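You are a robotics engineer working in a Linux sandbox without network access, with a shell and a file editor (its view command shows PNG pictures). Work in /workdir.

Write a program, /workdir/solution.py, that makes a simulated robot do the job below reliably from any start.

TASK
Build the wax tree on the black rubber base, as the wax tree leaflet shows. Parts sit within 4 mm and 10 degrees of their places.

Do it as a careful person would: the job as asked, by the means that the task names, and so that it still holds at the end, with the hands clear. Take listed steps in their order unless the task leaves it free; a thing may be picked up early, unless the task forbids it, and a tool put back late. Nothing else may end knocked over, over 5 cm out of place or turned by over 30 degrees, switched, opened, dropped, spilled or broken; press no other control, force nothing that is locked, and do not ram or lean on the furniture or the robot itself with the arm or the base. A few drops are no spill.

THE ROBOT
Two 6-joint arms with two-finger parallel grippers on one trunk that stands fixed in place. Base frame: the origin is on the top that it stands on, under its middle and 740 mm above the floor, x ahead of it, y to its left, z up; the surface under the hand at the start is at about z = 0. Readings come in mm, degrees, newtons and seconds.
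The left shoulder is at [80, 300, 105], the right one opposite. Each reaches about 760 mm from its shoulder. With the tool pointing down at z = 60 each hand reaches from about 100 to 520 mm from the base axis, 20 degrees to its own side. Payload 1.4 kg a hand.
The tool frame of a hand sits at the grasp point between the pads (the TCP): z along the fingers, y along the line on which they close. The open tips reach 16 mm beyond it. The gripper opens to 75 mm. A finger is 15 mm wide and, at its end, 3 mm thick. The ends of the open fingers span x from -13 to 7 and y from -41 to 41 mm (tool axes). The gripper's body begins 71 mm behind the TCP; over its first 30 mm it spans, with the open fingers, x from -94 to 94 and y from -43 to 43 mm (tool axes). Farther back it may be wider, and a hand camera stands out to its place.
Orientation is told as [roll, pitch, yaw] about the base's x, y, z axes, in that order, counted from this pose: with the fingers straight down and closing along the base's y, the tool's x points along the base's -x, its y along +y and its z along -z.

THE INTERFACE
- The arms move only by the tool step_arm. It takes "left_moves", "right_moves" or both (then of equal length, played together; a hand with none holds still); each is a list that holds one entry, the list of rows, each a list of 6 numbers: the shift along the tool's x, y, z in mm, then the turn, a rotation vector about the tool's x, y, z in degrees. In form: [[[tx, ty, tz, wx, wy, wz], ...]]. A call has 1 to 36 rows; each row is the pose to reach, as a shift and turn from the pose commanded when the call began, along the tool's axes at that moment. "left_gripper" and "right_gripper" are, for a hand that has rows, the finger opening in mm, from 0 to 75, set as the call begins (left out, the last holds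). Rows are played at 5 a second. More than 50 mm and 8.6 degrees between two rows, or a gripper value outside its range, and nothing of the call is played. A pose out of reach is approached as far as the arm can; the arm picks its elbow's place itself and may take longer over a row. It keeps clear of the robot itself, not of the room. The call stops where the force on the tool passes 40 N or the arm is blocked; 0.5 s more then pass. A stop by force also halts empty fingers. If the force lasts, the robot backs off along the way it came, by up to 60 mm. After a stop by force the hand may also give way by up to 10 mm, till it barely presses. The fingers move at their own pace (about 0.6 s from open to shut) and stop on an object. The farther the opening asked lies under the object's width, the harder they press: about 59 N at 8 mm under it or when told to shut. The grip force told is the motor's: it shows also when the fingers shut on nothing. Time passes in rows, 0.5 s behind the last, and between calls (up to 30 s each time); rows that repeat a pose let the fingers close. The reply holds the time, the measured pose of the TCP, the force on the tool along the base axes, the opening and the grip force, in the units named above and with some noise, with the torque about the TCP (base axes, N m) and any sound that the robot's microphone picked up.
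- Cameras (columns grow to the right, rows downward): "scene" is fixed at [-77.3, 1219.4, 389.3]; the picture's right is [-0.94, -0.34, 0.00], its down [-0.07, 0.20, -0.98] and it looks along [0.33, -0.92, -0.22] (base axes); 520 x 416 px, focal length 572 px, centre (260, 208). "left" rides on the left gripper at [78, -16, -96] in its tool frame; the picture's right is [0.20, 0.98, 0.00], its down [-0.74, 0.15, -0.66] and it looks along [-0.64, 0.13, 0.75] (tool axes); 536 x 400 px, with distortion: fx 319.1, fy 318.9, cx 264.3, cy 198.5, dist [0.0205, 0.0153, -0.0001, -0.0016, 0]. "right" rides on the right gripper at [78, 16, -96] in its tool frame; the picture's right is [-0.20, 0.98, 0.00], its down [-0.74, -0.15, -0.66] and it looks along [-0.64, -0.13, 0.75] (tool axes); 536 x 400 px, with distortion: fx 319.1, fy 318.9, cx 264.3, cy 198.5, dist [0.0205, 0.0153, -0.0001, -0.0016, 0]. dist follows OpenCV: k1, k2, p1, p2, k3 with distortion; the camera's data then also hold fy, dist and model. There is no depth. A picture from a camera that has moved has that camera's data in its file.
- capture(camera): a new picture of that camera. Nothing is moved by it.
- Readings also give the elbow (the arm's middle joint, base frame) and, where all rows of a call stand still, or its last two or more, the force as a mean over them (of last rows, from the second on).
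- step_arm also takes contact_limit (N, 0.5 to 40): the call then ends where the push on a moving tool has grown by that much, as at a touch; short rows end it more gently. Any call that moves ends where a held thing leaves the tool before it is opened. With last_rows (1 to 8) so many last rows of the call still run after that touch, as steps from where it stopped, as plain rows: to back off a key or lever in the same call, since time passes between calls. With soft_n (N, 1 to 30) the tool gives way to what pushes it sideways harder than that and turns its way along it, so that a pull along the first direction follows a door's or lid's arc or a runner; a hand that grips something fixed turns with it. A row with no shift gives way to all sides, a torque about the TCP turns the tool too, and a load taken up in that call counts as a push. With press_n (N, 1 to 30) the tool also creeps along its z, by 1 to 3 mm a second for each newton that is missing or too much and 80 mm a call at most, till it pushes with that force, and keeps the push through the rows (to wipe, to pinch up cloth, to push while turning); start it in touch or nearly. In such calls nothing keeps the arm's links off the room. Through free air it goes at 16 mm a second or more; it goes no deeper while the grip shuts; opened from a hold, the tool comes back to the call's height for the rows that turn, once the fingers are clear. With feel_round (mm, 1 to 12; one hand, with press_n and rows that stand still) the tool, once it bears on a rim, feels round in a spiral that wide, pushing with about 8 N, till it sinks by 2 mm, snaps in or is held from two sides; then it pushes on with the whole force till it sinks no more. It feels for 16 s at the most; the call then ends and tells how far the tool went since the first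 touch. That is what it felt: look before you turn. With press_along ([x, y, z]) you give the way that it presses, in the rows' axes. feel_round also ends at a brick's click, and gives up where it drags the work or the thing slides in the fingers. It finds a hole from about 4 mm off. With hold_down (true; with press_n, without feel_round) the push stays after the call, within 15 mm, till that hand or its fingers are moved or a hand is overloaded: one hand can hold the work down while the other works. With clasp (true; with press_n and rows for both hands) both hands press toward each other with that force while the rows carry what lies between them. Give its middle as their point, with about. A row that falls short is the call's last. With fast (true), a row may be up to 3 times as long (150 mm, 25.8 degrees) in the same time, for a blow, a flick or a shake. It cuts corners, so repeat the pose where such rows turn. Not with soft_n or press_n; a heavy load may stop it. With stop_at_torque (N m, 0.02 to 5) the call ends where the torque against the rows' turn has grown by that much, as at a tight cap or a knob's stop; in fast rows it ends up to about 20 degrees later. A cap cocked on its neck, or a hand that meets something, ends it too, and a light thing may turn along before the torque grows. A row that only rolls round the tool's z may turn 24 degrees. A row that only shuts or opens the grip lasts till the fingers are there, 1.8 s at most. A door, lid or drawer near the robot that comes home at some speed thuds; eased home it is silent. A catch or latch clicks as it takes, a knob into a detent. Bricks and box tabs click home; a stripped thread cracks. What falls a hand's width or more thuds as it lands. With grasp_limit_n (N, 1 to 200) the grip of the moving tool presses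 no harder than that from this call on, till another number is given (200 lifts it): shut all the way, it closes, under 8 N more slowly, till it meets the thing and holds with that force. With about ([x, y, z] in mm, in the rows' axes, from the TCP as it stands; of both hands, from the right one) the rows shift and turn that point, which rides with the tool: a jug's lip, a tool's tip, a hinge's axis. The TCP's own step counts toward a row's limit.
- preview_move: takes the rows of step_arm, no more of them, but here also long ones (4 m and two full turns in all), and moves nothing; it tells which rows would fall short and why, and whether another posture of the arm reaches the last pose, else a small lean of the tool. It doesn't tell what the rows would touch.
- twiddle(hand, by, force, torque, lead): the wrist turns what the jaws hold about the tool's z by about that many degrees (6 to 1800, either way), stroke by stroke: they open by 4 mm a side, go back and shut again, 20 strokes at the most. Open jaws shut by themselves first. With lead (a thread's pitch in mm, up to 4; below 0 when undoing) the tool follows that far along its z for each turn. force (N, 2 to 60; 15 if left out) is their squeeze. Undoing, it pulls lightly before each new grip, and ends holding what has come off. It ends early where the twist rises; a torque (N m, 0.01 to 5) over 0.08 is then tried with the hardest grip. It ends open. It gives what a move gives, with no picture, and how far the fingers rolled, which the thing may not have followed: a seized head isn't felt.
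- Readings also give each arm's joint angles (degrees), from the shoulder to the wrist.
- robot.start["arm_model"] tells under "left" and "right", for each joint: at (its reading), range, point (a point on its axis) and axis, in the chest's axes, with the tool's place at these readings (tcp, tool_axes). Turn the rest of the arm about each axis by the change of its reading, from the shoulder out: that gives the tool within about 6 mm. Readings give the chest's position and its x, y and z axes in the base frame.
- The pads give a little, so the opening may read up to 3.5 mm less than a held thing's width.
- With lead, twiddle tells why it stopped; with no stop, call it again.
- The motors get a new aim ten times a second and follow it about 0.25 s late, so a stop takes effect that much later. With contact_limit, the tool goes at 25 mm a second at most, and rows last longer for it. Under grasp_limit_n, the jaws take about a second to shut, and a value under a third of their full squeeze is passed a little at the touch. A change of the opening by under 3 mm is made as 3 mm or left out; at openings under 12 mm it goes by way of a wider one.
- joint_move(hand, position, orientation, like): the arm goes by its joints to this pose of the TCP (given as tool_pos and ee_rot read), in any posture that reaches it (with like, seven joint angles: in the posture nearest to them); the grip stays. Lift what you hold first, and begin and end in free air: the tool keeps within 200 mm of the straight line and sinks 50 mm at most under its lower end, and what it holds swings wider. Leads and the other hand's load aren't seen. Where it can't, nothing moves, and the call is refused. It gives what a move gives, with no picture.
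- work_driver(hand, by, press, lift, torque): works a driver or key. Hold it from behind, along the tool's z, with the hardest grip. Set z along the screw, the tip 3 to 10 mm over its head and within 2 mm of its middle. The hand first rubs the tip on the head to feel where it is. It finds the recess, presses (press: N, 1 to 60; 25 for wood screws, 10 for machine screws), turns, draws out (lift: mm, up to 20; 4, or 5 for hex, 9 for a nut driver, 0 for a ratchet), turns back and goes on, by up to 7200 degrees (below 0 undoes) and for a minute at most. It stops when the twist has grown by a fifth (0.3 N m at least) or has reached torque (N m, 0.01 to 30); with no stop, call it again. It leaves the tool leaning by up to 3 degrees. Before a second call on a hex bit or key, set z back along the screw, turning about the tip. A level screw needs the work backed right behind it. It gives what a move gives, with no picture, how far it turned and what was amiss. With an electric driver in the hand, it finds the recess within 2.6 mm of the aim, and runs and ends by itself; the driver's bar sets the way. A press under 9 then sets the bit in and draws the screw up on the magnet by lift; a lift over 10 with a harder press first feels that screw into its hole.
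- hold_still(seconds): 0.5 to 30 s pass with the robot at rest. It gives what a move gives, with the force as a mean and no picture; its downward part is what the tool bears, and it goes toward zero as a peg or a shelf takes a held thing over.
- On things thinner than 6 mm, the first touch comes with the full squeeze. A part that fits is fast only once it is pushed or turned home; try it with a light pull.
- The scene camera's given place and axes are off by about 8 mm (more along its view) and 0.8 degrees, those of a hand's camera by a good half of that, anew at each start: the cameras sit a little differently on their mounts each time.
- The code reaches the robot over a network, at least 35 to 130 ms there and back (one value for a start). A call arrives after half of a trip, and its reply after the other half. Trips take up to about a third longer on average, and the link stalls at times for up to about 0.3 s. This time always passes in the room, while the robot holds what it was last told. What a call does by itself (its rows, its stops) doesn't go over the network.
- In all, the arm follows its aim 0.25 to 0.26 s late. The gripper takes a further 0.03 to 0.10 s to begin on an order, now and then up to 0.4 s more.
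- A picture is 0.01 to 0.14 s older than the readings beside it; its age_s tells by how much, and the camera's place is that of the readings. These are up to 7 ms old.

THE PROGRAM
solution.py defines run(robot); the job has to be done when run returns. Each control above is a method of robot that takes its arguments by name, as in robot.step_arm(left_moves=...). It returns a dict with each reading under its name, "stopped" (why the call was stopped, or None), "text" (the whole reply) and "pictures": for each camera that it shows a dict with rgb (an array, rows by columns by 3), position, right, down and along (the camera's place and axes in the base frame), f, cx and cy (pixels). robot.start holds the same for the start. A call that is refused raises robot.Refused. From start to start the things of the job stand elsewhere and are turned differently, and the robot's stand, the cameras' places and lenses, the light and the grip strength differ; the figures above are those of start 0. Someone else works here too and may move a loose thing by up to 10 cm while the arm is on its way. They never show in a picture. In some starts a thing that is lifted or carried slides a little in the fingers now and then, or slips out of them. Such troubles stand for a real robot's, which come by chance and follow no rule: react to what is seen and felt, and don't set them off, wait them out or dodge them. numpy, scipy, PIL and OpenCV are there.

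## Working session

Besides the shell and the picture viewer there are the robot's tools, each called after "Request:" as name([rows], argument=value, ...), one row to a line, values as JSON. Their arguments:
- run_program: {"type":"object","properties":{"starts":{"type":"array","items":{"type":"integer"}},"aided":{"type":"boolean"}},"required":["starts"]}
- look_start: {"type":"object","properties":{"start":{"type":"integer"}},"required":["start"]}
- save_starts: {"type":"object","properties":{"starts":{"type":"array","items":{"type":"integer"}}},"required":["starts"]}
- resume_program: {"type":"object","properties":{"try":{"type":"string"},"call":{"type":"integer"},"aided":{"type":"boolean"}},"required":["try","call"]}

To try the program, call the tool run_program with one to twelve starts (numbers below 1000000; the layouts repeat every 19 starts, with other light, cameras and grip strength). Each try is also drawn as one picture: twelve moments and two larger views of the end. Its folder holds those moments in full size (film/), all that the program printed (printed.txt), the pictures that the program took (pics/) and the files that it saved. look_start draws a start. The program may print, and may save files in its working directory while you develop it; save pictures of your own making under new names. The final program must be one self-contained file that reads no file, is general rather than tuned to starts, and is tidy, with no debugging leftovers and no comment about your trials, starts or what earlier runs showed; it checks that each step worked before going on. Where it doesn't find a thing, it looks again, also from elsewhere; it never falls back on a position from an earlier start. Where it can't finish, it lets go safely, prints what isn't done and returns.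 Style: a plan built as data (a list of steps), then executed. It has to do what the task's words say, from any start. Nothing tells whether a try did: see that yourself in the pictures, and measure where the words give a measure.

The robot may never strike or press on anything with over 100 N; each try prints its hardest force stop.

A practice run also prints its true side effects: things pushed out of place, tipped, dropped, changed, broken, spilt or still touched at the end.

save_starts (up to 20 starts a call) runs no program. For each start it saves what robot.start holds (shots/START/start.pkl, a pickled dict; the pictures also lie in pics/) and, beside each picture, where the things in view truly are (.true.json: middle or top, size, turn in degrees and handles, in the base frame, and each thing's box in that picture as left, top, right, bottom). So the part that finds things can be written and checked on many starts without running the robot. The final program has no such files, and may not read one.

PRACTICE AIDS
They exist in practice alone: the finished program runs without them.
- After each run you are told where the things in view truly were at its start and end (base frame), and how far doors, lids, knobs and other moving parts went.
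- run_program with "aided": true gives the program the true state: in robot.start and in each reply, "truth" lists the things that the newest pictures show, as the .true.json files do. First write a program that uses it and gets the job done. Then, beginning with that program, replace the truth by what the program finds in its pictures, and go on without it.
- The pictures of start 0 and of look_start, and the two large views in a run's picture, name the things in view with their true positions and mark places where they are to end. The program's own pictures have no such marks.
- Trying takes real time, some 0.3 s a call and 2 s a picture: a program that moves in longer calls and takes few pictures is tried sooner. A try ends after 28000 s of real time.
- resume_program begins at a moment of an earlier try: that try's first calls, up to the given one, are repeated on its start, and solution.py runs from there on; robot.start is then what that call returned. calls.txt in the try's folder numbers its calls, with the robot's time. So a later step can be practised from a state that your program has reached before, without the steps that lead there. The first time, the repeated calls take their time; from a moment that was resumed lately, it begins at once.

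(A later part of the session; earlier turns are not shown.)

```bash
cd /workdir && cat src/a_geometry.py src/b_shapes.py src/c_kinematics.py src/d_belief.py
```

```text
"""Builds the wax tree on the rubber base.

The arms are soft and their readings are off by degrees, so all is done by eye: the outlines of the parts are fitted in
the hand cameras' pictures, one Kalman filter holds the parts' poses and the arms' errors, and a hand is nudged until the
part that it holds is seen to be in place. Lengths are in mm, angles in degrees.
"""
import itertools
from collections import Counter, namedtuple
from contextlib import suppress

import cv2
import numpy as np
from scipy.linalg import block_diag
from scipy.sparse.csgraph import dijkstra
from scipy.spatial import ConvexHull
from scipy.spatial.distance import cdist
from scipy.spatial.transform import Rotation


class Trouble(Exception):
    """A step did not work out."""


# ---------------------------------------------------------------- geometry

X, Y, Z = np.eye(3)
RAD = np.pi / 180
norm, inv = np.linalg.norm, np.linalg.inv


def unit(v):
    return v / np.maximum(norm(v, axis=-1, keepdims=True), 1e-9)


def wrap(angle, period=360):
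    return (angle + period / 2) % period - period / 2


def heading(v):
    return np.arctan2(v[..., 1], v[..., 0]) / RAD


def shift(v):
    T = np.eye(4)
    T[:3, 3] = v
    return T


def turn(v):
    """The pose for a rotation vector, or a stack of poses for many."""
    v = np.asarray(v, float) * RAD
    T = np.zeros(v.shape[:-1] + (4, 4))
    T[..., :3, :3], T[..., 3, 3] = cv2.Rodrigues(v)[0] if v.ndim == 1 else Rotation.from_rotvec(v).as_matrix(), 1
    return T


def motion(six):
    """The pose for a shift and a rotation vector."""
    T = turn(six[3:])
    T[:3, 3] = six[:3]
    return T


def six_of(T):
    return np.concatenate([T[..., :3, 3], Rotation.from_matrix(T[..., :3, :3]).as_rotvec() / RAD], axis=-1)


def carry(T, points):
    """Points moved by a pose, or by each pose of a stack."""
    if T.ndim == 2:
        return points @ T[:3, :3].T + T[:3, 3]
    return points @ T[:, :3, :3].transpose(0, 2, 1) + T[:, None, :3, 3]


def adjoint(T):
    """Takes a small motion told in the frame T into the frame that T is told in."""
    R, (x, y, z) = T[:3, :3], T[:3, 3]
    A = np.zeros((6, 6))
    A[:3, :3] = A[3:, 3:] = R
    A[:3, 3:] = np.array([[0, -z, y], [z, 0, -x], [-y, x, 0]]) @ R * RAD
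    return A


def lean(T):
    """Angle between a pose's z and the z of its frame."""
    return np.arccos(np.clip(T[..., 2, 2], -1, 1)) / RAD


def fallen(T):
    return bool(lean(T) > 30)


def variance(sigmas):
    return np.diag(np.square(sigmas, dtype=float))


def shift_variance(way):
    return np.pad(np.outer(way, way), (0, 3))


def level_variance(T, sigmas):
    """The covariance in the axes of T for deviations that are told along the table's axes."""
    back = block_diag(T[:3, :3].T, T[:3, :3].T)
    return back @ variance(sigmas) @ back.T


def grid(*axes):
    return np.array(list(itertools.product(*axes)), float)
# ---------------------------------------------------------------- solids

class Shape:
    """A solid made of convex pieces, each given by its corners."""

    def __init__(self, pieces):
        self.points = np.vstack(pieces)
        bounds = np.cumsum([0] + [len(piece) for piece in pieces])
        self.pieces = [slice(a, b) for a, b in zip(bounds, bounds[1:])]
        planes, ends, sides = [], [], []
        for piece in self.pieces:
            hull = ConvexHull(self.points[piece])
            normals = hull.equations[:, :3]
            face, other = np.repeat(np.arange(len(normals)), 3), hull.neighbors.ravel()
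            crease = (face < other) & ((normals[face] * normals[other]).sum(1) < 1 - 1e-7)
            ends.append(hull.simplices[:, [[1, 2], [0, 2], [0, 1]]].reshape(-1, 2)[crease] + piece.start)
            sides.append(np.stack([normals[face[crease]], normals[other[crease]]], 1))
            planes.append(np.unique(hull.equations.round(5), axis=0))
        self.ends, self.sides = np.vstack(ends), np.vstack(sides)
        self.planes = np.vstack(planes).astype(np.float32)
        self.first_planes = np.cumsum([0] + [len(p) for p in planes[:-1]])
        self.middle = (self.points.min(0) + self.points.max(0)) / 2
        self.radius = norm(self.points - self.middle, axis=1).max()

    def hit(self, eye, rays):
        """How far each ray goes from the eye till it meets the solid."""
        reach = np.full(len(rays), np.inf)
        to = self.middle - eye
        near = to @ to - (rays @ to) ** 2 < self.radius ** 2
        if near.any():
            rate = self.planes[:, :3] @ rays[near].T.astype(np.float32)
            rate[rate == 0] = 1e-9
            t = -(self.planes @ np.r_[eye, 1]).astype(np.float32)[:, None] / rate
            enter = np.maximum.reduceat(np.where(rate < 0, t, 0), self.first_planes)
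            leave = np.minimum.reduceat(np.where(rate > 0, t, np.inf), self.first_planes)
            reach[near] = np.where(enter < leave, enter, np.inf).min(0)
        return reach

    def outline(self, eye, step):
        """Points on the pieces' outlines, `step` radians apart as the eye sees them, and their outward normals."""
        a, b = self.points[self.ends[:, 0]], self.points[self.ends[:, 1]]
        on = (self.sides * (a - eye)[:, None]).sum(2).prod(1) < 0
        a, b = a[on], b[on]
        across = np.cross(unit(a - eye), unit(b - eye))
        outward = unit(across) * np.sign((across * self.sides[on].sum(1)).sum(1))[:, None]
        length = norm(across, axis=1)
        total = np.cumsum(length)
        at = np.arange(step / 2, length.sum() - 1e-9, step)
        i = np.searchsorted(total, at)
        share = ((total[i] - at) / length[i])[:, None]
        return a[i] * share + b[i] * (1 - share), outward[i]

    def wire(self, step):
        """Points along all edges, no farther apart than a step."""
        points = [np.linspace(a, b, 2 + int(norm(a - b) / step)) for a, b in self.points[self.ends]]
        return np.unique(np.vstack(points).round(3), axis=0)

    def distance(self, points):
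        """A lower bound of each point's distance from the solid."""
        beyond = self.planes[:, :3] @ points.T.astype(np.float32) + self.planes[:, 3:]
        return np.min([piece.max(0) for piece in np.split(beyond, self.first_planes[1:])], axis=0)


def lathe(profile, sides=20):
    angles = np.arange(sides) * 2 * np.pi / sides
    widen = 1 + (np.pi / sides) ** 2 / 6
    return np.array([[widen * r * np.cos(a), widen * r * np.sin(a), z] for r, z in profile for a in angles])


def slab(polygon, half):
    return np.array([[x, y, z] for x, z in polygon for y in (-half, half)])


def bevelled(outer, inner, half, bevel):
    return np.vstack([slab(outer, half - bevel), slab(inner, half)])


def arc(radius, height, angles):
    return np.c_[radius * np.sin(np.radians(angles)), height - radius * np.cos(np.radians(angles))]


def band(outer, inner, half, bevel):
    inset = unit(outer - inner) * bevel
    pairs = [slice(i, i + 2) for i in range(len(outer) - 1)]
    return [bevelled(np.r_[outer[p], inner[p]], np.r_[(outer - inset)[p], (inner + inset)[p]], half, bevel) for p in pairs]


# ---------------------------------------------------------------- the kit
# A part's frame has its origin at the part's lower end and its z upward along the tree; flat parts lie in its x-z plane.

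Kind = namedtuple('Kind', 'colour shape balls period foot lying grips depth')
Grip = namedtuple('Grip', 'height width headings cost')
Kind.__doc__ = """balls: spheres that wrap it; period: the turn after which it looks the same (0: round); foot: its height
where it is kept; lying: its tilts and rolls when it has fallen over; depth: how far it slides into or onto its seat."""

SPOKES = [turn(72 * k * Z) for k in range(5)]
CUP_CIRCLE = 31
ALL_ROUND = range(0, 360, 10)
SHEET = shift(44.5 * Z) @ turn(-60 * Y)  # the leaflet is told by the black disc in its lower right corner
SHEET_CORNERS = carry(SHEET, np.array([(-51, -85, 0), (251, -85, 0), (251, 335, 0), (-51, 335, 0)]))
LEAFLET = Shape([np.r_[SHEET_CORNERS, grid([168], (-85, 335), [0])]])


def peg(top):
    return lathe([(5, top - 12), (5, top - 1.5), (3.7, top)])


def stem(top):
    return lathe([(1.5, 0), (2.05, 0.7), (2.05, top)], 12)


def wheel_pieces():
    cup = lathe([(5, 0), (5, 12.4)], 16) + CUP_CIRCLE * Y
    spoke = carry(turn(-90 * X), lathe([(2.75, 7), (2.75, 28)], 12)) + 3 * Z
    return [lathe([(9.5, 0), (9.5, 46)], 28), peg(57)] + [carry(T, piece) for T in SPOKES for piece in (cup, spoke)]


def ring_pieces():
    angles = np.linspace(0, 360, 21)
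    head = bevelled(grid((-5.56, 5.56), (34.94, 37.56)), grid((-5.15, 5.15), (35.35, 37.15)), 4.18, 0.41)
    return [stem(15.8), head] + band(arc(11.05, 25.84, angles), arc(8.73, 25.84, angles), 3.02, 0.69)


def crescent_pieces():
    span = np.linspace(-1, 1, 13)
    return [stem(15.7)] + band(arc(11.51, 26.2, 110.9 * span), arc(7.49, 27.56, 102.5 * span), 2.91, 0.31)


def drop_pieces():
    side = [(6.79, 18.4), (8.6, 24.52), (7.15, 27.83)]
    polygon = np.array([(0, 14.17), (0, 37.74)] + side + [(-x, z) for x, z in side])
    return [stem(16.2), bevelled(polygon, polygon - 0.5 * unit(polygon - [0, 24]), 2.93, 0.5)]


def star_pieces():
    rays = [slab(np.r_[arc(16.6, 30.1, [a]), arc(7.5, 30.1, [a - 36, a + 36, a + 180])], 2.9) for a in range(180, 540, 72)]
    return [lathe([(9.5, 0), (9.5, 15.2)], 28), lathe([(4, 14), (4, 30)], 12)] + rays


def mirrored(balls):
    return np.array([(side * x, 0, z, radius) for x, z, radius in balls for side in ((-1, 1) if x else (0,))], float)


def pattern(colour, pieces, balls, face_height, widest_height, width):
    grips = [Grip(face_height, 6, (0, 180), 0), Grip(widest_height, width, (90, 270), 25)]
    return Kind(colour, Shape(pieces), mirrored(balls + [(0, 3, 3), (0, 10, 4)]), 180, 5, [(90, 0), (71, 90)], grips, 9)


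KINDS = {
    'base': Kind('black', Shape([lathe([(55.2, 0), (55.2, 18)], 64), lathe([(14, 17), (9, 26)])]),
                 np.array([(0, 0, 15, 12)] + [(x, y, 7, 13) for x, y in arc(45, 0, range(0, 360, 24))]), 0, 0, [], [], 0),
    'leaflet': Kind('black', Shape([carry(SHEET, lathe([(34.5, 0), (34.5, 0.1)], 48))]),
                    np.c_[np.vstack(np.linspace(SHEET_CORNERS[:3], SHEET_CORNERS[1:], 9)), [8] * 27], 360, 0, [], [], 0),
    'button': Kind('red', Shape([lathe([(3.8, 0), (4.95, 1.4), (4.95, 19)]), lathe([(9.5, 18), (9.5, 30)], 28), peg(41)]),
                   mirrored([(0, 6, 6.5), (0, 24, 11), (0, 36, 6)]), 0, 0, [(90, 0)],
                   [Grip(25, 19, ALL_ROUND, 0), Grip(32, 19, ALL_ROUND, 8)], 18),
    'wheel': Kind('red', Shape(wheel_pieces()),
                  np.array([(0, 0, z, 10.5) for z in (9, 19, 29, 40)] + [(0, 0, 52, 6)]
                           + [(*carry(T, CUP_CIRCLE * Y + 6 * Z), 7.5) for T in SPOKES]), 72, 0, [(120, 0)],
                  [Grip(34, 19, ALL_ROUND, 0), Grip(44, 19, ALL_ROUND, 5)], 11),
    'star': Kind('pink', Shape(star_pieces()), mirrored([(0, 8, 11), (6, 22, 7), (9, 33, 7), (0, 41, 6)]), 180, 0,
                 [(90, 0), (97, 35), (97, -35)],
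                 [Grip(29, 7, (0, 180), 0), Grip(9, 19, (-22, 22, 158, 202), 8), Grip(33, 30, (90, 270), 20)], 11),
    'ring': pattern('blue', ring_pieces(), [(5.5, 21, 6), (5.5, 32, 6)], 28, 25.8, 22),
    'crescent': pattern('green', crescent_pieces(), [(8, 26, 5), (4, 19, 5)], 21.5, 26, 23),
    'drop': pattern('yellow', drop_pieces(), [(4, 23, 5.5), (0, 32, 5.5)], 25, 24.5, 17),
}
BOARD = Shape([grid((-15, 15), (-15, 15), (0, 15.5))])  # the bit of its board round a pattern's stem
# ---------------------------------------------------------------- the arms' build
# Joints, from the foot out: swing, shoulder, elbow, wrist pitch, wrist side, roll.

FEET = {'left': (60, 300, 0), 'right': (60, -300, 0)}
LOWEST, HIGHEST = np.array([-145, -85, 25, -88, -88, -118]), np.array([145, 115, 173, 88, 88, 118])
STIFFNESS = np.array([80, 80, 80, 10, 10, 10]) * RAD  # N m for a degree
SWING, SHOULDER = np.eye(6)[:2]
FINGERS_DOWN = np.diag([-1.0, 1, -1, 1])
PINCH = np.array([-1, 0, 9])  # the point between the pads that holds a part


def finger(side):
    """A finger with its pad at y = 0, from sections of (front z, back x, back z, inner and outer y at front and back)."""
    sections = [(14.79, -5.99, 14.79, -0.36, 2.92, -0.36, 3.07), (-11.83, -30.14, -11.83, 0.91, 7.63, 0.91, 7.36),
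                (-52.33, -82.61, -69.66, 2.84, 24.46, 3.67, 32.03), (-55, -80, -60, 2.97, 25.4, 3.2, 12)]
    corners = [[(6.4, a, z), (6.4, b, z), (x, c, back), (x, d, back)] for z, x, back, a, b, c, d in sections]
    return Shape([np.array(a + b) * [1, side, 1] for a, b in zip(corners, corners[1:])])


FINGERS = {side: finger(side) for side in (-1, 1)}
PALM = Shape([slab([(9, -58), (-94, -69), (-94, -100), (9, -100)], 56)])
HAND = Shape([PALM.points, grid((60, 104), (-30, 30), (-84, -122)), grid((-120, 0), (-40, 40), (-100, -200))])
SELF_BALLS = np.array([(x, side * y, z, r) for side in (-1, 1)  # the robot keeps these off the axes of its own links
                       for x, y, z, r in [(84, 14, -115, 53), (-14, 45, -77, 62), (-4, 44, -6, 46)]])


def forward(joints):
    """The tool's pose in the frame of the foot, and the places of shoulder, elbow and the two wrist joints."""
    swing, shoulder, elbow, pitch, side, roll = np.moveaxis(np.radians(joints), -1, 0)[..., None]
    out, across = np.cos(swing) * X + np.sin(swing) * Y, np.cos(swing) * Y - np.sin(swing) * X

    def way(angle):
        return np.sin(angle) * out + np.cos(angle) * Z

    wrist, level = way(shoulder + elbow + pitch), way(shoulder + elbow + pitch + np.pi / 2)
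    links = [105.05 * Z + 20 * out, 264 * way(shoulder), 252.24 * way(shoulder + elbow - 13.76 * RAD), 74 * wrist]
    knots = np.cumsum(np.stack(links, -2), -2)
    z, sideways = np.cos(side) * wrist + np.sin(side) * across, np.cos(side) * across - np.sin(side) * wrist
    x, y = np.cos(roll) * level + np.sin(roll) * sideways, np.cos(roll) * sideways - np.sin(roll) * level
    T = np.zeros(x.shape[:-1] + (4, 4))
    T[..., :3, :] = np.stack([x, y, z, knots[..., 3, :] + 44 * x + 166.3 * z], -1)
    T[..., 3, 3] = 1
    return T, knots


def inverse(T):
    """The joints for tool poses in the frame of the foot; for a pose too far away the elbow is outside its range."""
    x, z = T[..., :3, 0], T[..., :3, 2]
    centre = T[..., :3, 3] - 44 * x - 166.3 * z - 105.05 * Z
    out = unit(centre * [1, 1, 0])
    across = np.cross(Z, out)
    slope = np.arctan2((z * out).sum(-1), z[..., 2]) % (2 * np.pi)
    level = np.cos(slope)[..., None] * out - np.sin(slope)[..., None] * Z
    roll = np.arctan2((x * np.cross(z, level)).sum(-1), (x * level).sum(-1))
    far, high = (centre * out).sum(-1) - 74 * np.sin(slope) - 20, centre[..., 2] - 74 * np.cos(slope)
    cosine = (far ** 2 + high ** 2 - 264 ** 2 - 252.24 ** 2) / (2 * 264 * 252.24)
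    bend = np.arccos(np.clip(cosine, -1, 1))
    shoulder = np.arctan2(far, high) - np.arctan2(252.24 * np.sin(bend), 264 + 252.24 * cosine)
    elbow = bend + 13.76 * RAD
    side = np.arcsin(np.clip((z * across).sum(-1), -1, 1))
    return np.stack([heading(out) * RAD, shoulder, elbow, slope - shoulder - elbow, side, roll], -1) / RAD


def leeway(joints):
    """About how many degrees are left till a joint's range ends or the hand meets its own arm."""
    T, knots = forward(joints)
    balls = np.einsum('...ij,kj->...ki', T[..., :3, :3], SELF_BALLS[:, :3]) + T[..., None, :3, 3] - knots[..., :1, :]
    left = np.minimum(joints - LOWEST, HIGHEST - joints).min(-1)
    for link, girth in (knots[..., 1:2, :] - knots[..., :1, :], 0), (-knots[..., :1, :], 11):
        along = np.clip((balls * link).sum(-1) / (link * link).sum(-1), 0, 1)[..., None]
        left = np.minimum(left, (norm(balls - along * link, axis=-1) - SELF_BALLS[:, 3] - girth).min(-1) / 3)
    return left


def jacobian(joints):
    """The tool's motion in its own axes for a degree of each joint."""
    T = forward(joints + 0.01 * np.eye(7, 6, -1))[0]
    return six_of(inv(T[0]) @ T[1:]).T / 0.01


def weight_torque(joints):
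    T, knots = forward(joints + 0.01 * np.eye(7, 6, -1))
    energy = 9.81e-3 * (knots[..., 2] @ [0.7, 1.2, 0.725, 0.625] + 0.75 * T[:, 2] @ [-40, 0, -95, 1])
    return (energy[1:] - energy[0]) / (0.01 * RAD)


def friction(joints):
    """By how many degrees each joint trails its aim, as it turns backward and as it turns forward."""
    load = weight_torque(joints) / STIFFNESS
    return np.array([0.45, 0.48, 0.5, 0.78, 0.66, 0.78]) + 0.15 * np.abs(load) + np.outer([-0.025, 0.025], load)


def raised(joints, height):
    """The joints that have the pads higher up; the hand tips as far as it must to get there."""
    pinch = forward(joints)[0] @ shift(PINCH)
    across = carry(turn(joints[0] * Z), Y) @ pinch[:3, :3]
    tips = np.arange(-30, 31, 2)
    options = inverse(shift(height * Z) @ pinch @ turn(np.outer(tips, across)) @ shift(-PINCH))
    return options[np.argmax(np.minimum(leeway(options), 3) - np.abs(tips) / 100)]


def grasp_pose(height, yaw, tilt):
    """The tool's pose when it pinches an upright axis at a height; a positive tilt lowers the camera."""
    return shift(height * Z) @ turn(np.multiply.outer(yaw, Z)) @ turn(np.multiply.outer(tilt, -Y)) @ FINGERS_DOWN @ shift(-PINCH)
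# ---------------------------------------------------------------- what is believed

class Belief:
    """An extended Kalman filter; each frame owns some rows of its covariance."""

    def __init__(self):
        self.frames = []
        self.spread = np.zeros((0, 0))

    def add(self, frame, spread):
        frame.rows = len(self.spread) + np.arange(len(spread))
        self.frames.append(frame)
        self.spread = block_diag(self.spread, spread)

    def remove(self, frame):
        self.frames.remove(frame)
        self.spread = np.delete(np.delete(self.spread, frame.rows, 0), frame.rows, 1)
        for other in self.frames:
            if other.rows[0] > frame.rows[0]:
                other.rows = other.rows - len(frame.rows)

    def measure(self, sensitivity, surprise, noise):
        shared = sensitivity @ self.spread
        gain = np.linalg.solve(shared @ sensitivity.T + noise, shared).T
        self.spread -= gain @ shared
        self.spread = (self.spread + self.spread.T) / 2
        step = gain @ surprise
        for frame in self.frames:
            frame.correct(step[frame.rows])


class Frame:
    """An uncertain pose that rides on another frame, or on the table if it has no parent."""

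    def __init__(self, belief, parent, pose, spread):
        self.belief, self.parent, self.pose = belief, parent, pose
        self.effect = np.eye(6)
        belief.add(self, spread)

    def correct(self, step):
        self.pose = self.pose @ motion(step)

    def place(self):
        return self.parent.place() @ self.pose if self.parent else self.pose

    def sensitivity(self):
        """How this frame moves, in its own axes, with each unknown of the filter."""
        if self.parent:
            rates = adjoint(inv(self.pose)) @ self.parent.sensitivity()
        else:
            rates = np.zeros((6, len(self.belief.spread)))
        rates[:, self.rows] += self.effect
        return rates

    def seen_from(self, other):
        """This frame's pose in another one, and that pose's sensitivity."""
        if other is None:
            return self.place(), self.sensitivity()
        pose = inv(other.place()) @ self.place()
        return pose, self.sensitivity() - adjoint(inv(pose)) @ other.sensitivity()

    def loosen(self, spread):
        self.belief.spread[np.ix_(self.rows, self.rows)] += spread

    def attach(self, parent):
        self.pose, rates = self.seen_from(parent)
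        self.parent = parent
        spread = self.belief.spread
        spread[self.rows] = rates @ spread
        spread[:, self.rows] = spread @ rates.T


class Tool(Frame):
    """The tool's true pose. A joint is off by a fixed angle, by its give and its play under load, and by chance."""

    CHANCE = np.array([0.12, 0.07, 0.07, 0.09, 0.09, 0.1])

    def __init__(self, belief, foot):
        sigmas = np.r_[2, 1, 1, 2.5, 2.5, 4, [0.02] * 3, [0.05] * 3, [0.1] * 6, self.CHANCE]
        super().__init__(belief, foot, np.eye(4), variance(sigmas))
        self.errors = np.outer([0, -0.05, -0.08, 0], np.ones(6))
        self.joints, self.causes = np.zeros(6), np.ones((4, 6))

    def offset(self):
        return (self.errors * self.causes).sum(0)

    def correct(self, step):
        self.errors += step.reshape(4, 6)
        self.pose = forward(self.joints + self.offset())[0]

    def doubt(self):
        self.loosen(variance(np.r_[[0.03] * 6, [0] * 12, self.CHANCE]))

    def follow(self, joints, aim):
        """Takes the joints' readings after a move."""
        load = weight_torque(joints) / STIFFNESS + aim - joints
        self.joints, self.causes[1], self.causes[2] = joints, load, np.tanh(load / 0.3)
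        self.errors[3] = 0
        chance, spread = self.rows[18:], self.belief.spread
        spread[chance] = 0
        spread[:, chance] = 0
        self.loosen(variance(np.r_[[0.015] * 6, [0] * 12, self.CHANCE]))
        self.pose = forward(joints + self.offset())[0]
        self.effect = np.tile(jacobian(joints + self.offset()), 4) * self.causes.ravel()


class Thing(Frame):
    """A part of the kit. It lies loose, rides on a tool, or sits on another thing."""

    APART = np.cos(13 * RAD)

    def __init__(self, belief, name, pose, spread):
        super().__init__(belief, None, pose, spread)
        self.name = name
        self.sights, self.misses = [], []  # directions, well apart, in which it was seen, and has been missed since
        self.tries = []  # the tool's poses on it in which a hand has set out to take it

    @property
    def kind(self):
        return KINDS[self.name]

    @property
    def checked(self):
        return len(self.sights) > 1

    @property
    def proven(self):
        return self.parent is not None or self.checked

    def note(self, directions, eye):
        way = unit(self.middle() - eye)
        if all(way @ before < self.APART for before in directions):
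            directions.append(way)

    def stack(self):
        """This thing and those that it sits on."""
        return [self] + (self.parent.stack() if isinstance(self.parent, Thing) else [])

    def come_to_rest(self):
        """Notes that a part of the trunk, left alone, stands straight on the axis of what bears it."""
        straight, which = shift(self.pose[2, 3] * Z) @ turn(heading(self.pose[:3, 0]) * Z), [0, 1, 3, 4]
        self.belief.measure(np.eye(len(self.belief.spread))[self.rows[which]], six_of(inv(self.pose) @ straight)[which],
                            variance([0.5, 0.5, 0.7, 0.7]))

    def middle(self):
        return carry(self.place(), self.kind.shape.middle)

    def balls(self):
        return np.c_[carry(self.place(), self.kind.balls[:, :3]), self.kind.balls[:, 3]]
```

```bash
cd /workdir && cat src/e_picture.py src/f_arm.py
```

```text
# ---------------------------------------------------------------- pictures

COLOURS = {  # the hues at which a likeness sets in, is full, wanes and ends; the saturations at which it sets in and is full
    'red': ((338, 348, 369, 380), (0.15, 0.5)), 'pink': ((285, 315, 345, 356), (0.07, 0.3)),
    'yellow': ((33, 43, 62, 80), (0.15, 0.55)), 'green': ((60, 95, 155, 185), (0.07, 0.33)),
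    'blue': ((180, 205, 245, 300), (0.12, 0.4))}

Solid = namedtuple('Solid', 'colour shape pose')
Fit = namedtuple('Fit', 'pose information pull share count')


class Lens:
    def __init__(self, data):
        self.focal = np.array([data['f'], data.get('fy', data['f'])])
        self.centre = np.array([data['cx'], data['cy']]) - 0.4
        self.distortion = np.array(data.get('dist', np.zeros(5)), float)
        self.size = np.array(data['rgb'].shape[1::-1])

    def pixels(self, points):
        x, y = np.moveaxis(points[..., :2] / np.maximum(points[..., 2:], 1), -1, 0)
        k1, k2, p1, p2, k3 = self.distortion
        r = np.minimum(x * x + y * y, 1.5)
        swell = 1 + r * (k1 + r * (k2 + r * k3)) + np.clip(2 * p1 * y + 2 * p2 * x, -0.02, 0.02)
        return np.stack([x * swell + p2 * r, y * swell + p1 * r], -1) * self.focal + self.centre

    def ray(self, pixel):
        ray = Z.copy()
        for _ in range(4):
            ray[:2] += (pixel - self.pixels(ray)) / self.focal
        return ray

    def shows(self, pixels, margin):
        return ((pixels > margin) & (pixels < self.size - 1 - margin)).all(-1)

    def paint(self, solids):
        canvas = np.zeros(self.size[::-1], np.uint8)
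        for _, shape, pose in solids:
            points = carry(pose, shape.points)
            corners = (8 * self.pixels(points)).astype(np.int32)
            for piece in shape.pieces:
                if points[piece, 2].min() > 15:
                    cv2.fillConvexPoly(canvas, cv2.convexHull(corners[piece]), 1, shift=3)
        return canvas


def grown(mask, pixels):
    return cv2.dilate(mask, cv2.getStructuringElement(cv2.MORPH_ELLIPSE, (2 * pixels + 1,) * 2))


def sample(image, pixels):
    return cv2.remap(image, pixels.astype(np.float32), None, cv2.INTER_LINEAR, borderMode=cv2.BORDER_REPLICATE)


class Picture(Lens):
    """A picture in which solids, posed in the camera's frame, are fitted by their outlines."""

    FEWEST = 7  # points of an outline

    def __init__(self, data):
        super().__init__(data)
        tints = unit(data['rgb'][::8, ::8].reshape(-1, 3) + 1.0) * 3 ** 0.5
        greys = tints[np.argsort(np.ptp(tints, axis=1))[:len(tints) * 3 // 4]]
        self.rgb = (data['rgb'] / np.median(greys, axis=0)).astype(np.float32)
        hue, saturation, value = cv2.split(cv2.cvtColor(cv2.GaussianBlur(self.rgb, (0, 0), 0.7), cv2.COLOR_RGB2HSV))
        chroma = saturation * value
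        self.grey = chroma < 0.22 * value
        self.likeness = {'black': -4 * np.log(value + 10)}
        self.masks = {'black': np.float32((value < 0.42 * np.percentile(value[::4, ::4], 70)) & (chroma < 16))}
        for colour, (hues, (pale, full)) in COLOURS.items():
            by_hue = np.interp(range(361), hues, (0, 1, 1, 0), period=360).astype(np.float32)[hue.astype(int)]
            self.likeness[colour] = by_hue * np.clip((chroma / (value + 8) - pale) / (full - pale), 0, 1)
            self.masks[colour] = np.float32(self.likeness[colour] > 0.55)

    def contour(self, solid, others):
        """The points of a solid's outline, in its own frame, that stand out clearly, and their normals."""
        colour, shape, pose = solid
        points, normals = shape.outline(inv(pose)[:3, 3], (2 + shape.radius / 50) / self.focal[0])
        seen = carry(pose, points)
        keep = np.flatnonzero((seen[:, 2] > 25) & self.shows(self.pixels(seen), 5))
        for other in [solid] + others:
            sight, outward = unit(seen[keep]), normals[keep] @ pose[:3, :3].T / self.focal[0]
            rays = unit(np.vstack([sight + pixels * outward for pixels in (0.3, 2.5, -2)]))
            eye = inv(other.pose)
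            reach = other.shape.hit(eye[:3, 3], rays @ eye[:3, :3].T).reshape(3, -1)
            hidden = (reach < norm(seen[keep], axis=1)).any(0) & (other is not solid)
            blends = np.isfinite(reach[:2]).any(0) & (other.colour == colour)
            keep = keep[~hidden & ~blends]
        return points[keep], normals[keep]

    def project(self, pose, points, normals):
        """Pixels and normals of outline points, and how far each moves along its normal as the solid moves."""
        seen = carry(pose, points)
        pixels = self.pixels(seen)
        outward = unit(self.pixels(seen + 0.1 * normals @ pose[:3, :3].T) - pixels)
        scaled = outward * self.focal
        slope = np.c_[scaled, -(scaled * seen[:, :2]).sum(1) / seen[:, 2]] / seen[:, 2:] @ pose[:3, :3]
        return pixels, outward, np.c_[slope, np.cross(points, slope) * RAD]

    def edges(self, colour, pixels, outward, reach):
        """How far along each normal the colour ends, and whether it does so within reach."""
        def profile(image, start, steps):
            return sample(image, pixels[:, None] + outward[:, None] * (start[:, None] + steps)[..., None])

        steps = np.arange(-reach - 2, reach + 2.1, 0.5)
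        middles, start = steps[2:-2], np.zeros(len(pixels))
        if colour == 'black':
            inside = -np.sqrt(profile(self.rgb, start, steps).mean(2)) / 5
        else:
            inside = profile(self.likeness[colour], start, steps)
        drop = inside[:, :-4] - inside[:, 4:]
        offset, found = middles[(drop * (2 * reach + 1 - np.abs(middles))).argmax(1)], drop.max(1) > 0.18
        steps = np.arange(-2.5, 2.6, 0.5)
        for _ in range(2):
            colours = profile(self.rgb, offset, steps)
            colours *= (colours / (colours.mean((1, 2), keepdims=True) + 1)) ** 0.4 / 1.4  # blur favours the bright side
            if colour == 'yellow':  # in shade it differs from wood and red wax by little but its hue
                hue = unit(np.cross(colours[:, 0].mean(0), np.ones(3)))
                colours += 2 * colours @ np.outer(hue, hue)
            if colour != 'black':
                colours -= 0.8 * colours.mean(2, keepdims=True)
            contrast = colours[:, 0] - colours[:, -1]
            fall = np.maximum(((colours[:, :-2] - colours[:, 2:]) * unit(contrast)[:, None]).sum(2), 0) ** 3 + 1e-6
            offset = offset + fall @ steps[1:-1] / fall.sum(1)
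        return offset + (0.15 if colour == 'black' else 0.07), found & (norm(contrast, axis=1) > 12)

    def search(self, solid, points, normals, spread):
        """The pose, among those that the covariance allows, at which the outline best encloses the colour."""
        pixels, outward, rates = self.project(solid.pose, points, normals)
        drift = np.stack([self.pixels(carry(solid.pose @ motion(step), points)) - pixels for step in np.eye(6)])
        few = slice(None, None, 1 + len(points) // 90)
        root = np.linalg.cholesky(spread)
        doubt = norm(rates @ root, axis=1).mean()
        draws = np.random.default_rng(0).normal(size=(1500, 6))
        draws[0] = 0
        best = np.zeros(6)
        for scale, count in (1.3, 1500), (0.5, 600), (0.2, 300), (0.1, 200):
            blur = np.clip(doubt * scale / 6, 0.8, 5)
            mask = cv2.GaussianBlur(self.likeness[solid.colour], (0, 0), blur)
            tried = best + scale * draws[:count]
            moved = pixels[few] + np.tensordot(tried @ root.T, drift[:, few], 1)
            step = (1 + blur) * outward[few]
            score = np.clip(sample(mask, moved - step) - sample(mask, moved + step), -0.5, 1).mean(1)
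            best = tried[np.argmax(score - 0.004 * (tried ** 2).sum(1))]
        return solid.pose @ motion(root @ best)

    def fit(self, solid, spread, others, search=False):
        """Fits a solid whose pose is known up to a covariance. Gives None if too little of it is in view."""
        spread = spread + 1e-6 * np.eye(6)
        prior, pose = inv(spread), solid.pose
        points, normals = self.contour(solid, others)
        if search and len(points) >= self.FEWEST:
            pose = self.search(solid, points, normals, spread)
        traced = solid.pose
        for reach in (5, 4, 3, 2, 2) if search else (4, 3, 2):
            if np.abs(six_of(inv(traced) @ pose)).max() > 2:
                traced = pose
                points, normals = self.contour(solid._replace(pose=pose), others)
            if len(points) < self.FEWEST:
                return None
            pixels, outward, rates = self.project(pose, points, normals)
            offset, found = self.edges(solid.colour, pixels, outward, reach)
            weight = found / (1 + (offset / (0.12 * reach ** 2)) ** 2) / 0.5 ** 2
            rates, gone = np.c_[rates, np.ones(len(rates))], six_of(inv(solid.pose) @ pose)
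            table = (rates.T * weight) @ np.c_[rates, offset + rates[:, :6] @ gone]
            table = table[:6] - np.outer(table[:6, 6], table[6]) / (table[6, 6] + 0.15 ** -2)  # edges share a bias
            information, pull = table[:, :6], table[:, 7]
            step = np.linalg.solve(information + prior, pull)
            pose = solid.pose @ motion(step)
        hits = found & (np.abs(offset - rates[:, :6] @ (step - gone)) < 1)
        shaded = (sample(self.rgb, (pixels - 2 * outward)[None])[0].max(1) < 40) & (solid.colour != 'black')
        return Fit(pose, information, pull, hits.mean() / (1 - min(np.mean(shaded & ~hits), 0.2)), len(points))

    def match(self, solid, evidence, box):
        """Slides a solid's silhouette over a box of the picture. Gives the best score, up to 1, and that shift."""
        silhouette = self.paint([solid])
        x, y, width, height = cv2.boundingRect(silhouette)
        left, top, box_width, box_height, area = box
        if not 0.35 * area < cv2.countNonZero(silhouette) < 2.5 * area:
            return 0, np.zeros(2)
        inside = np.pad(silhouette[y:y + height, x:x + width], 4)
        rim = grown(inside, 4) - grown(inside, 1)
        kernel = (inside / inside.sum() - rim / rim.sum()).astype(np.float32)
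        size = np.maximum([box_width, box_height], [width, height]) + np.abs([box_width - width, box_height - height]) + 16
        corner = np.array([left + box_width // 2, top + box_height // 2]) - size // 2
        window = cv2.warpAffine(evidence, np.c_[np.eye(2), -corner], tuple(size.tolist()))
        _, score, _, at = cv2.minMaxLoc(cv2.matchTemplate(window, kernel, cv2.TM_CCORR))
        return score, corner + at + 4 - (x, y)
# ---------------------------------------------------------------- moving an arm

class Arm:
    KICK = np.array([2, 1.45, 1.4, 1.35, 1.5, 1.35])  # a jerk of one row stirs a joint at this many times its friction
    YIELD = np.array([0.45, 0.65, 0.65, 0.45, 0.4, 0.4])  # and the joint follows this share of the rest
    FINEST = np.array([0.08, 0.2, 0.2, 0.06, 0.06, 0.06])  # give or take this much

    def __init__(self, robot, side, belief):
        self.robot, self.side, self.stand = robot, side, shift(FEET[side])
        data = robot.start['pictures'][side]
        eye = shift(data['position'])
        eye[:3, :3] = Rotation.from_matrix(np.c_[data['right'], data['down'], data['along']]).as_matrix()
        self.foot = Frame(belief, None, self.stand, variance([2, 2, 3, 0.7, 0.9, 0.01]))
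        self.tool = Tool(belief, self.foot)
        self.camera = Frame(belief, self.tool, inv(self.told(robot.start)) @ eye, variance([3, 3, 5, 0.4, 0.4, 0.4]))
        self.lens = Lens(data)
        self.kicks, self.drags, self.strays = np.array([self.KICK, self.KICK]), np.ones((2, 6)), np.zeros(6)
        self.held, self.deliveries, self.finger_fits, self.trail = None, 0, 0, []
        self.aim = inverse(inv(self.stand) @ self.told(robot.start))
        self.read(robot.start)

    def told(self, reply):
        pose = shift(reply[f'{self.side}_tool_pos'])
        pose[:3, :3] = Rotation.from_euler('xyz', reply[f'{self.side}_ee_rot'], degrees=True).as_matrix()
        return pose @ FINGERS_DOWN

    def read(self, reply):
        """Takes the joints from their own readings and from the tool's, which together are finer than either."""
        self.angles, self.opening = list(reply[f'{self.side}_joint angles']), reply[f'{self.side}_opening']
        self.force = np.array(reply[f'{self.side}_contact_force'])
        mirror = 1 if self.side == 'right' else -1
        rough = (np.delete(self.angles, 2) - [0, 0, 0, 0, 90, 0]) * [mirror, 1, 1, 1, -mirror, mirror]
        weights = np.repeat([0.3, 0.75], 3)
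        miss = six_of(inv(self.stand @ forward(rough)[0]) @ self.told(reply)) * weights
        rates = jacobian(rough) * weights[:, None]
        self.joints = rough + np.linalg.solve(rates.T @ rates + np.eye(6), rates.T @ miss)
        self.tool.follow(self.joints, self.aim)

    def solve(self, poses):
        """The readings at which the tool truly has these poses."""
        return inverse(inv(self.foot.place()) @ poses) - self.tool.offset()

    def poses(self, joints):
        return self.foot.place() @ forward(joints + self.tool.offset())[0]

    def rates(self, point):
        """How a point of the tool moves and turns, along the table's axes, for a degree of each joint."""
        frame = self.tool.place() @ shift(point)
        return adjoint(shift(-frame[:3, 3]) @ self.tool.place()) @ jacobian(self.joints + self.tool.offset())

    def solids(self):
        tool = self.tool.place()
        fingers = [Solid('black', shape, tool @ shift(side * self.opening / 2 * Y)) for side, shape in FINGERS.items()]
        return fingers + [Solid('black', PALM, tool)]

    def settle(self):
        """Sets the aim to where the arm is, so that rows count from a known pose."""
        pose = self.stand @ forward(self.joints)[0]
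        angles = Rotation.from_matrix((pose @ FINGERS_DOWN)[:3, :3]).as_euler('xyz', degrees=True)
        self.aim = self.joints
        try:
            self.read(self.robot.joint_move(hand=self.side, position=pose[:3, 3].tolist(), orientation=angles.tolist(),
                                            like=self.angles))
        except self.robot.Refused:
            print(f'The {self.side} arm goes on from where it is read.')

    def play(self, rows, opening=None, **options):
        """Plays rows of joint angles, with more rows between those that lie too far apart."""
        rows = np.vstack([self.aim, *rows])
        poses = forward(rows)[0]
        steps = six_of(inv(poses[:-1]) @ poses[1:])
        parts = 1 + np.maximum(norm(steps[:, :3], axis=1) / 47, norm(steps[:, 3:], axis=1) / 8.2).astype(int)
        rows = np.vstack([np.linspace(a, b, n + 1)[1:] for a, b, n in zip(rows, rows[1:], parts)])
        if opening is not None:
            options[f'{self.side}_gripper'] = float(opening)
        for chunk in np.array_split(rows, -(-len(rows) // 36)):
            moves = six_of(inv(forward(self.aim)[0]) @ forward(chunk)[0])
            reply = self.robot.step_arm(**{f'{self.side}_moves': [moves.tolist()]}, **options)
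            self.aim = chunk[-1]
            self.read(reply)
            if reply['stopped']:
                self.settle()
                raise Trouble(f"the {self.side} arm was stopped: {reply['stopped']}")

    def grip(self, opening, **options):
        self.play([self.aim] * 2, opening, **options)

    def lead(self, joints, way):
        """How far the aim has to be ahead of joints that are to move in a way."""
        back, forth = friction(joints) * self.drags
        return np.where(way > 0, forth, -back) * (way != 0)

    def course(self, goal, pace, straight):
        """The rows that lead to a posture, on the shortest way for the joints or for the tool."""
        way = goal - self.joints
        poses = forward(np.linspace(self.joints, goal, 9))[0]
        steps = 8 * six_of(inv(poses[:-1]) @ poses[1:])
        count = 2 + int(max(norm(steps[:, :3], axis=1).max() / 26, norm(steps[:, 3:], axis=1).max() / 5) / pace)
        halfway = inverse(poses[0] @ motion(six_of(inv(poses[0]) @ poses[-1]) / 2))
        bow = 4 * (halfway - self.joints - way / 2) * straight
        shares = (1 - np.cos(np.linspace(0, np.pi, count + 1)[1:, None])) / 2
        slopes = way + (1 - 2 * shares) * bow
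        return self.joints + shares * (way + (1 - shares) * bow) + self.lead(goal, slopes * (np.abs(slopes) > 0.3))

    def glide(self, goal, opening=None, pace=1.0, straight=False):
        """Goes to a posture, and learns from where the joints stop how much they drag."""
        rows = self.course(goal, pace, straight)
        self.play([rows, rows[-1], goal], opening)
        self.strays[:] = 0
        short, lead = goal - self.joints, rows[-1] - goal
        if norm(jacobian(goal) @ short / np.repeat([25, 4], 3)) > 1:
            self.settle()
            raise Trouble(f'the {self.side} arm fell short')
        lesson = np.clip(short * lead / (lead ** 2 + 0.01), -0.4, 0.4)
        self.drags = np.clip(self.drags + 0.2 * lesson * [lead < 0, lead > 0], 0.5, 2)

    def lift(self, height):
        self.glide(raised(self.joints, height), pace=0.4, straight=True)

    def press(self, goal, point, force):
        """Goes to a posture nearby and bears down at a point of the tool. Then it lets up and stays where it is."""
        lead = -force * self.rates(point)[2] / (1000 * RAD * STIFFNESS)
        rows = self.course(goal, 0.15, False)
        self.play([rows, rows[-1] + lead / 2] + [rows[-1] + lead] * 2)
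        self.play([self.joints])

    def sink(self, point, depth):
        """Lowers a point of the tool by the shoulder alone, on a known arc, while friction locks the other joints."""
        self.nudge(-SHOULDER * depth / self.rates(point)[2, 1])

    def nudge(self, change):
        """Turns joints by a little. Small turns are made as jerks, whose size is learnt from how far the joints follow."""
        start, sign, size = self.joints, np.sign(change), np.abs(change)
        jerked, which = size < 0.6, ((sign > 0).astype(int), np.arange(6))
        lag, lead = friction(start)[which], self.lead(start, change * ~jerked)
        first = np.where(jerked, sign * (self.kicks[which] * lag + size / self.YIELD), lead + 0.7 * change)
        self.play([start + row for row in [first] + [lead + change] * (0 if jerked.all() else 3) + [change]])
        followed = (self.joints - start) * sign
        lesson = np.clip(0.4 * (size - followed) / self.YIELD, -0.3, 0.3) / lag + 0.08 * (followed < 0.04)
        self.kicks[which] = np.clip(self.kicks[which] + lesson * jerked * (size > 0), 0.6, 2.8)
        self.strays += 0.5 * (np.abs(followed - size) - self.strays) * jerked * (size > 0)

    def strictness(self, point, tolerance):
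        """Like `rates`, in tolerances; a shift sideways counts as it will be when the shoulder has made up the height."""
        rates = self.rates(point)
        slant = rates[:, 1] / rates[2, 1] * [1, 1, 0, 1, 1, 1]
        return (rates - np.outer(slant, rates[2])) / np.array(tolerance)[:, None]

    def mend(self, goal, rates):
        """Nudges the arm toward a posture by those few joints that promise the most, and rather not by those that have
        strayed lately. Tells whether any nudge promised a gain."""
        error = rates @ (goal - self.joints)
        chosen = grid(*[(0, 1)] * 6)
        changes = chosen * (np.linalg.pinv(rates * chosen[:, None]) @ error)
        scatter = chosen * np.clip(0.06 + 0.35 * np.abs(changes), self.FINEST, 0.25) * norm(rates, axis=0)
        left = ((error - changes @ rates.T) ** 2).sum(1)
        costs = left + left ** 2 / 8 + (scatter ** 2).sum(1)
        gainful, wary = costs < costs[0], chosen @ (np.maximum(self.strays - 0.2, 0) * norm(rates, axis=0)) ** 2
        if not gainful.any():
            return False
        change = changes[gainful][(costs + wary)[gainful].argmin()]
        if leeway(self.joints + change) < 0:
            raise Trouble(f'the {self.side} arm does not reach that far')
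        self.nudge(change / max(1, np.abs(change).max() / 4))
        return True
```

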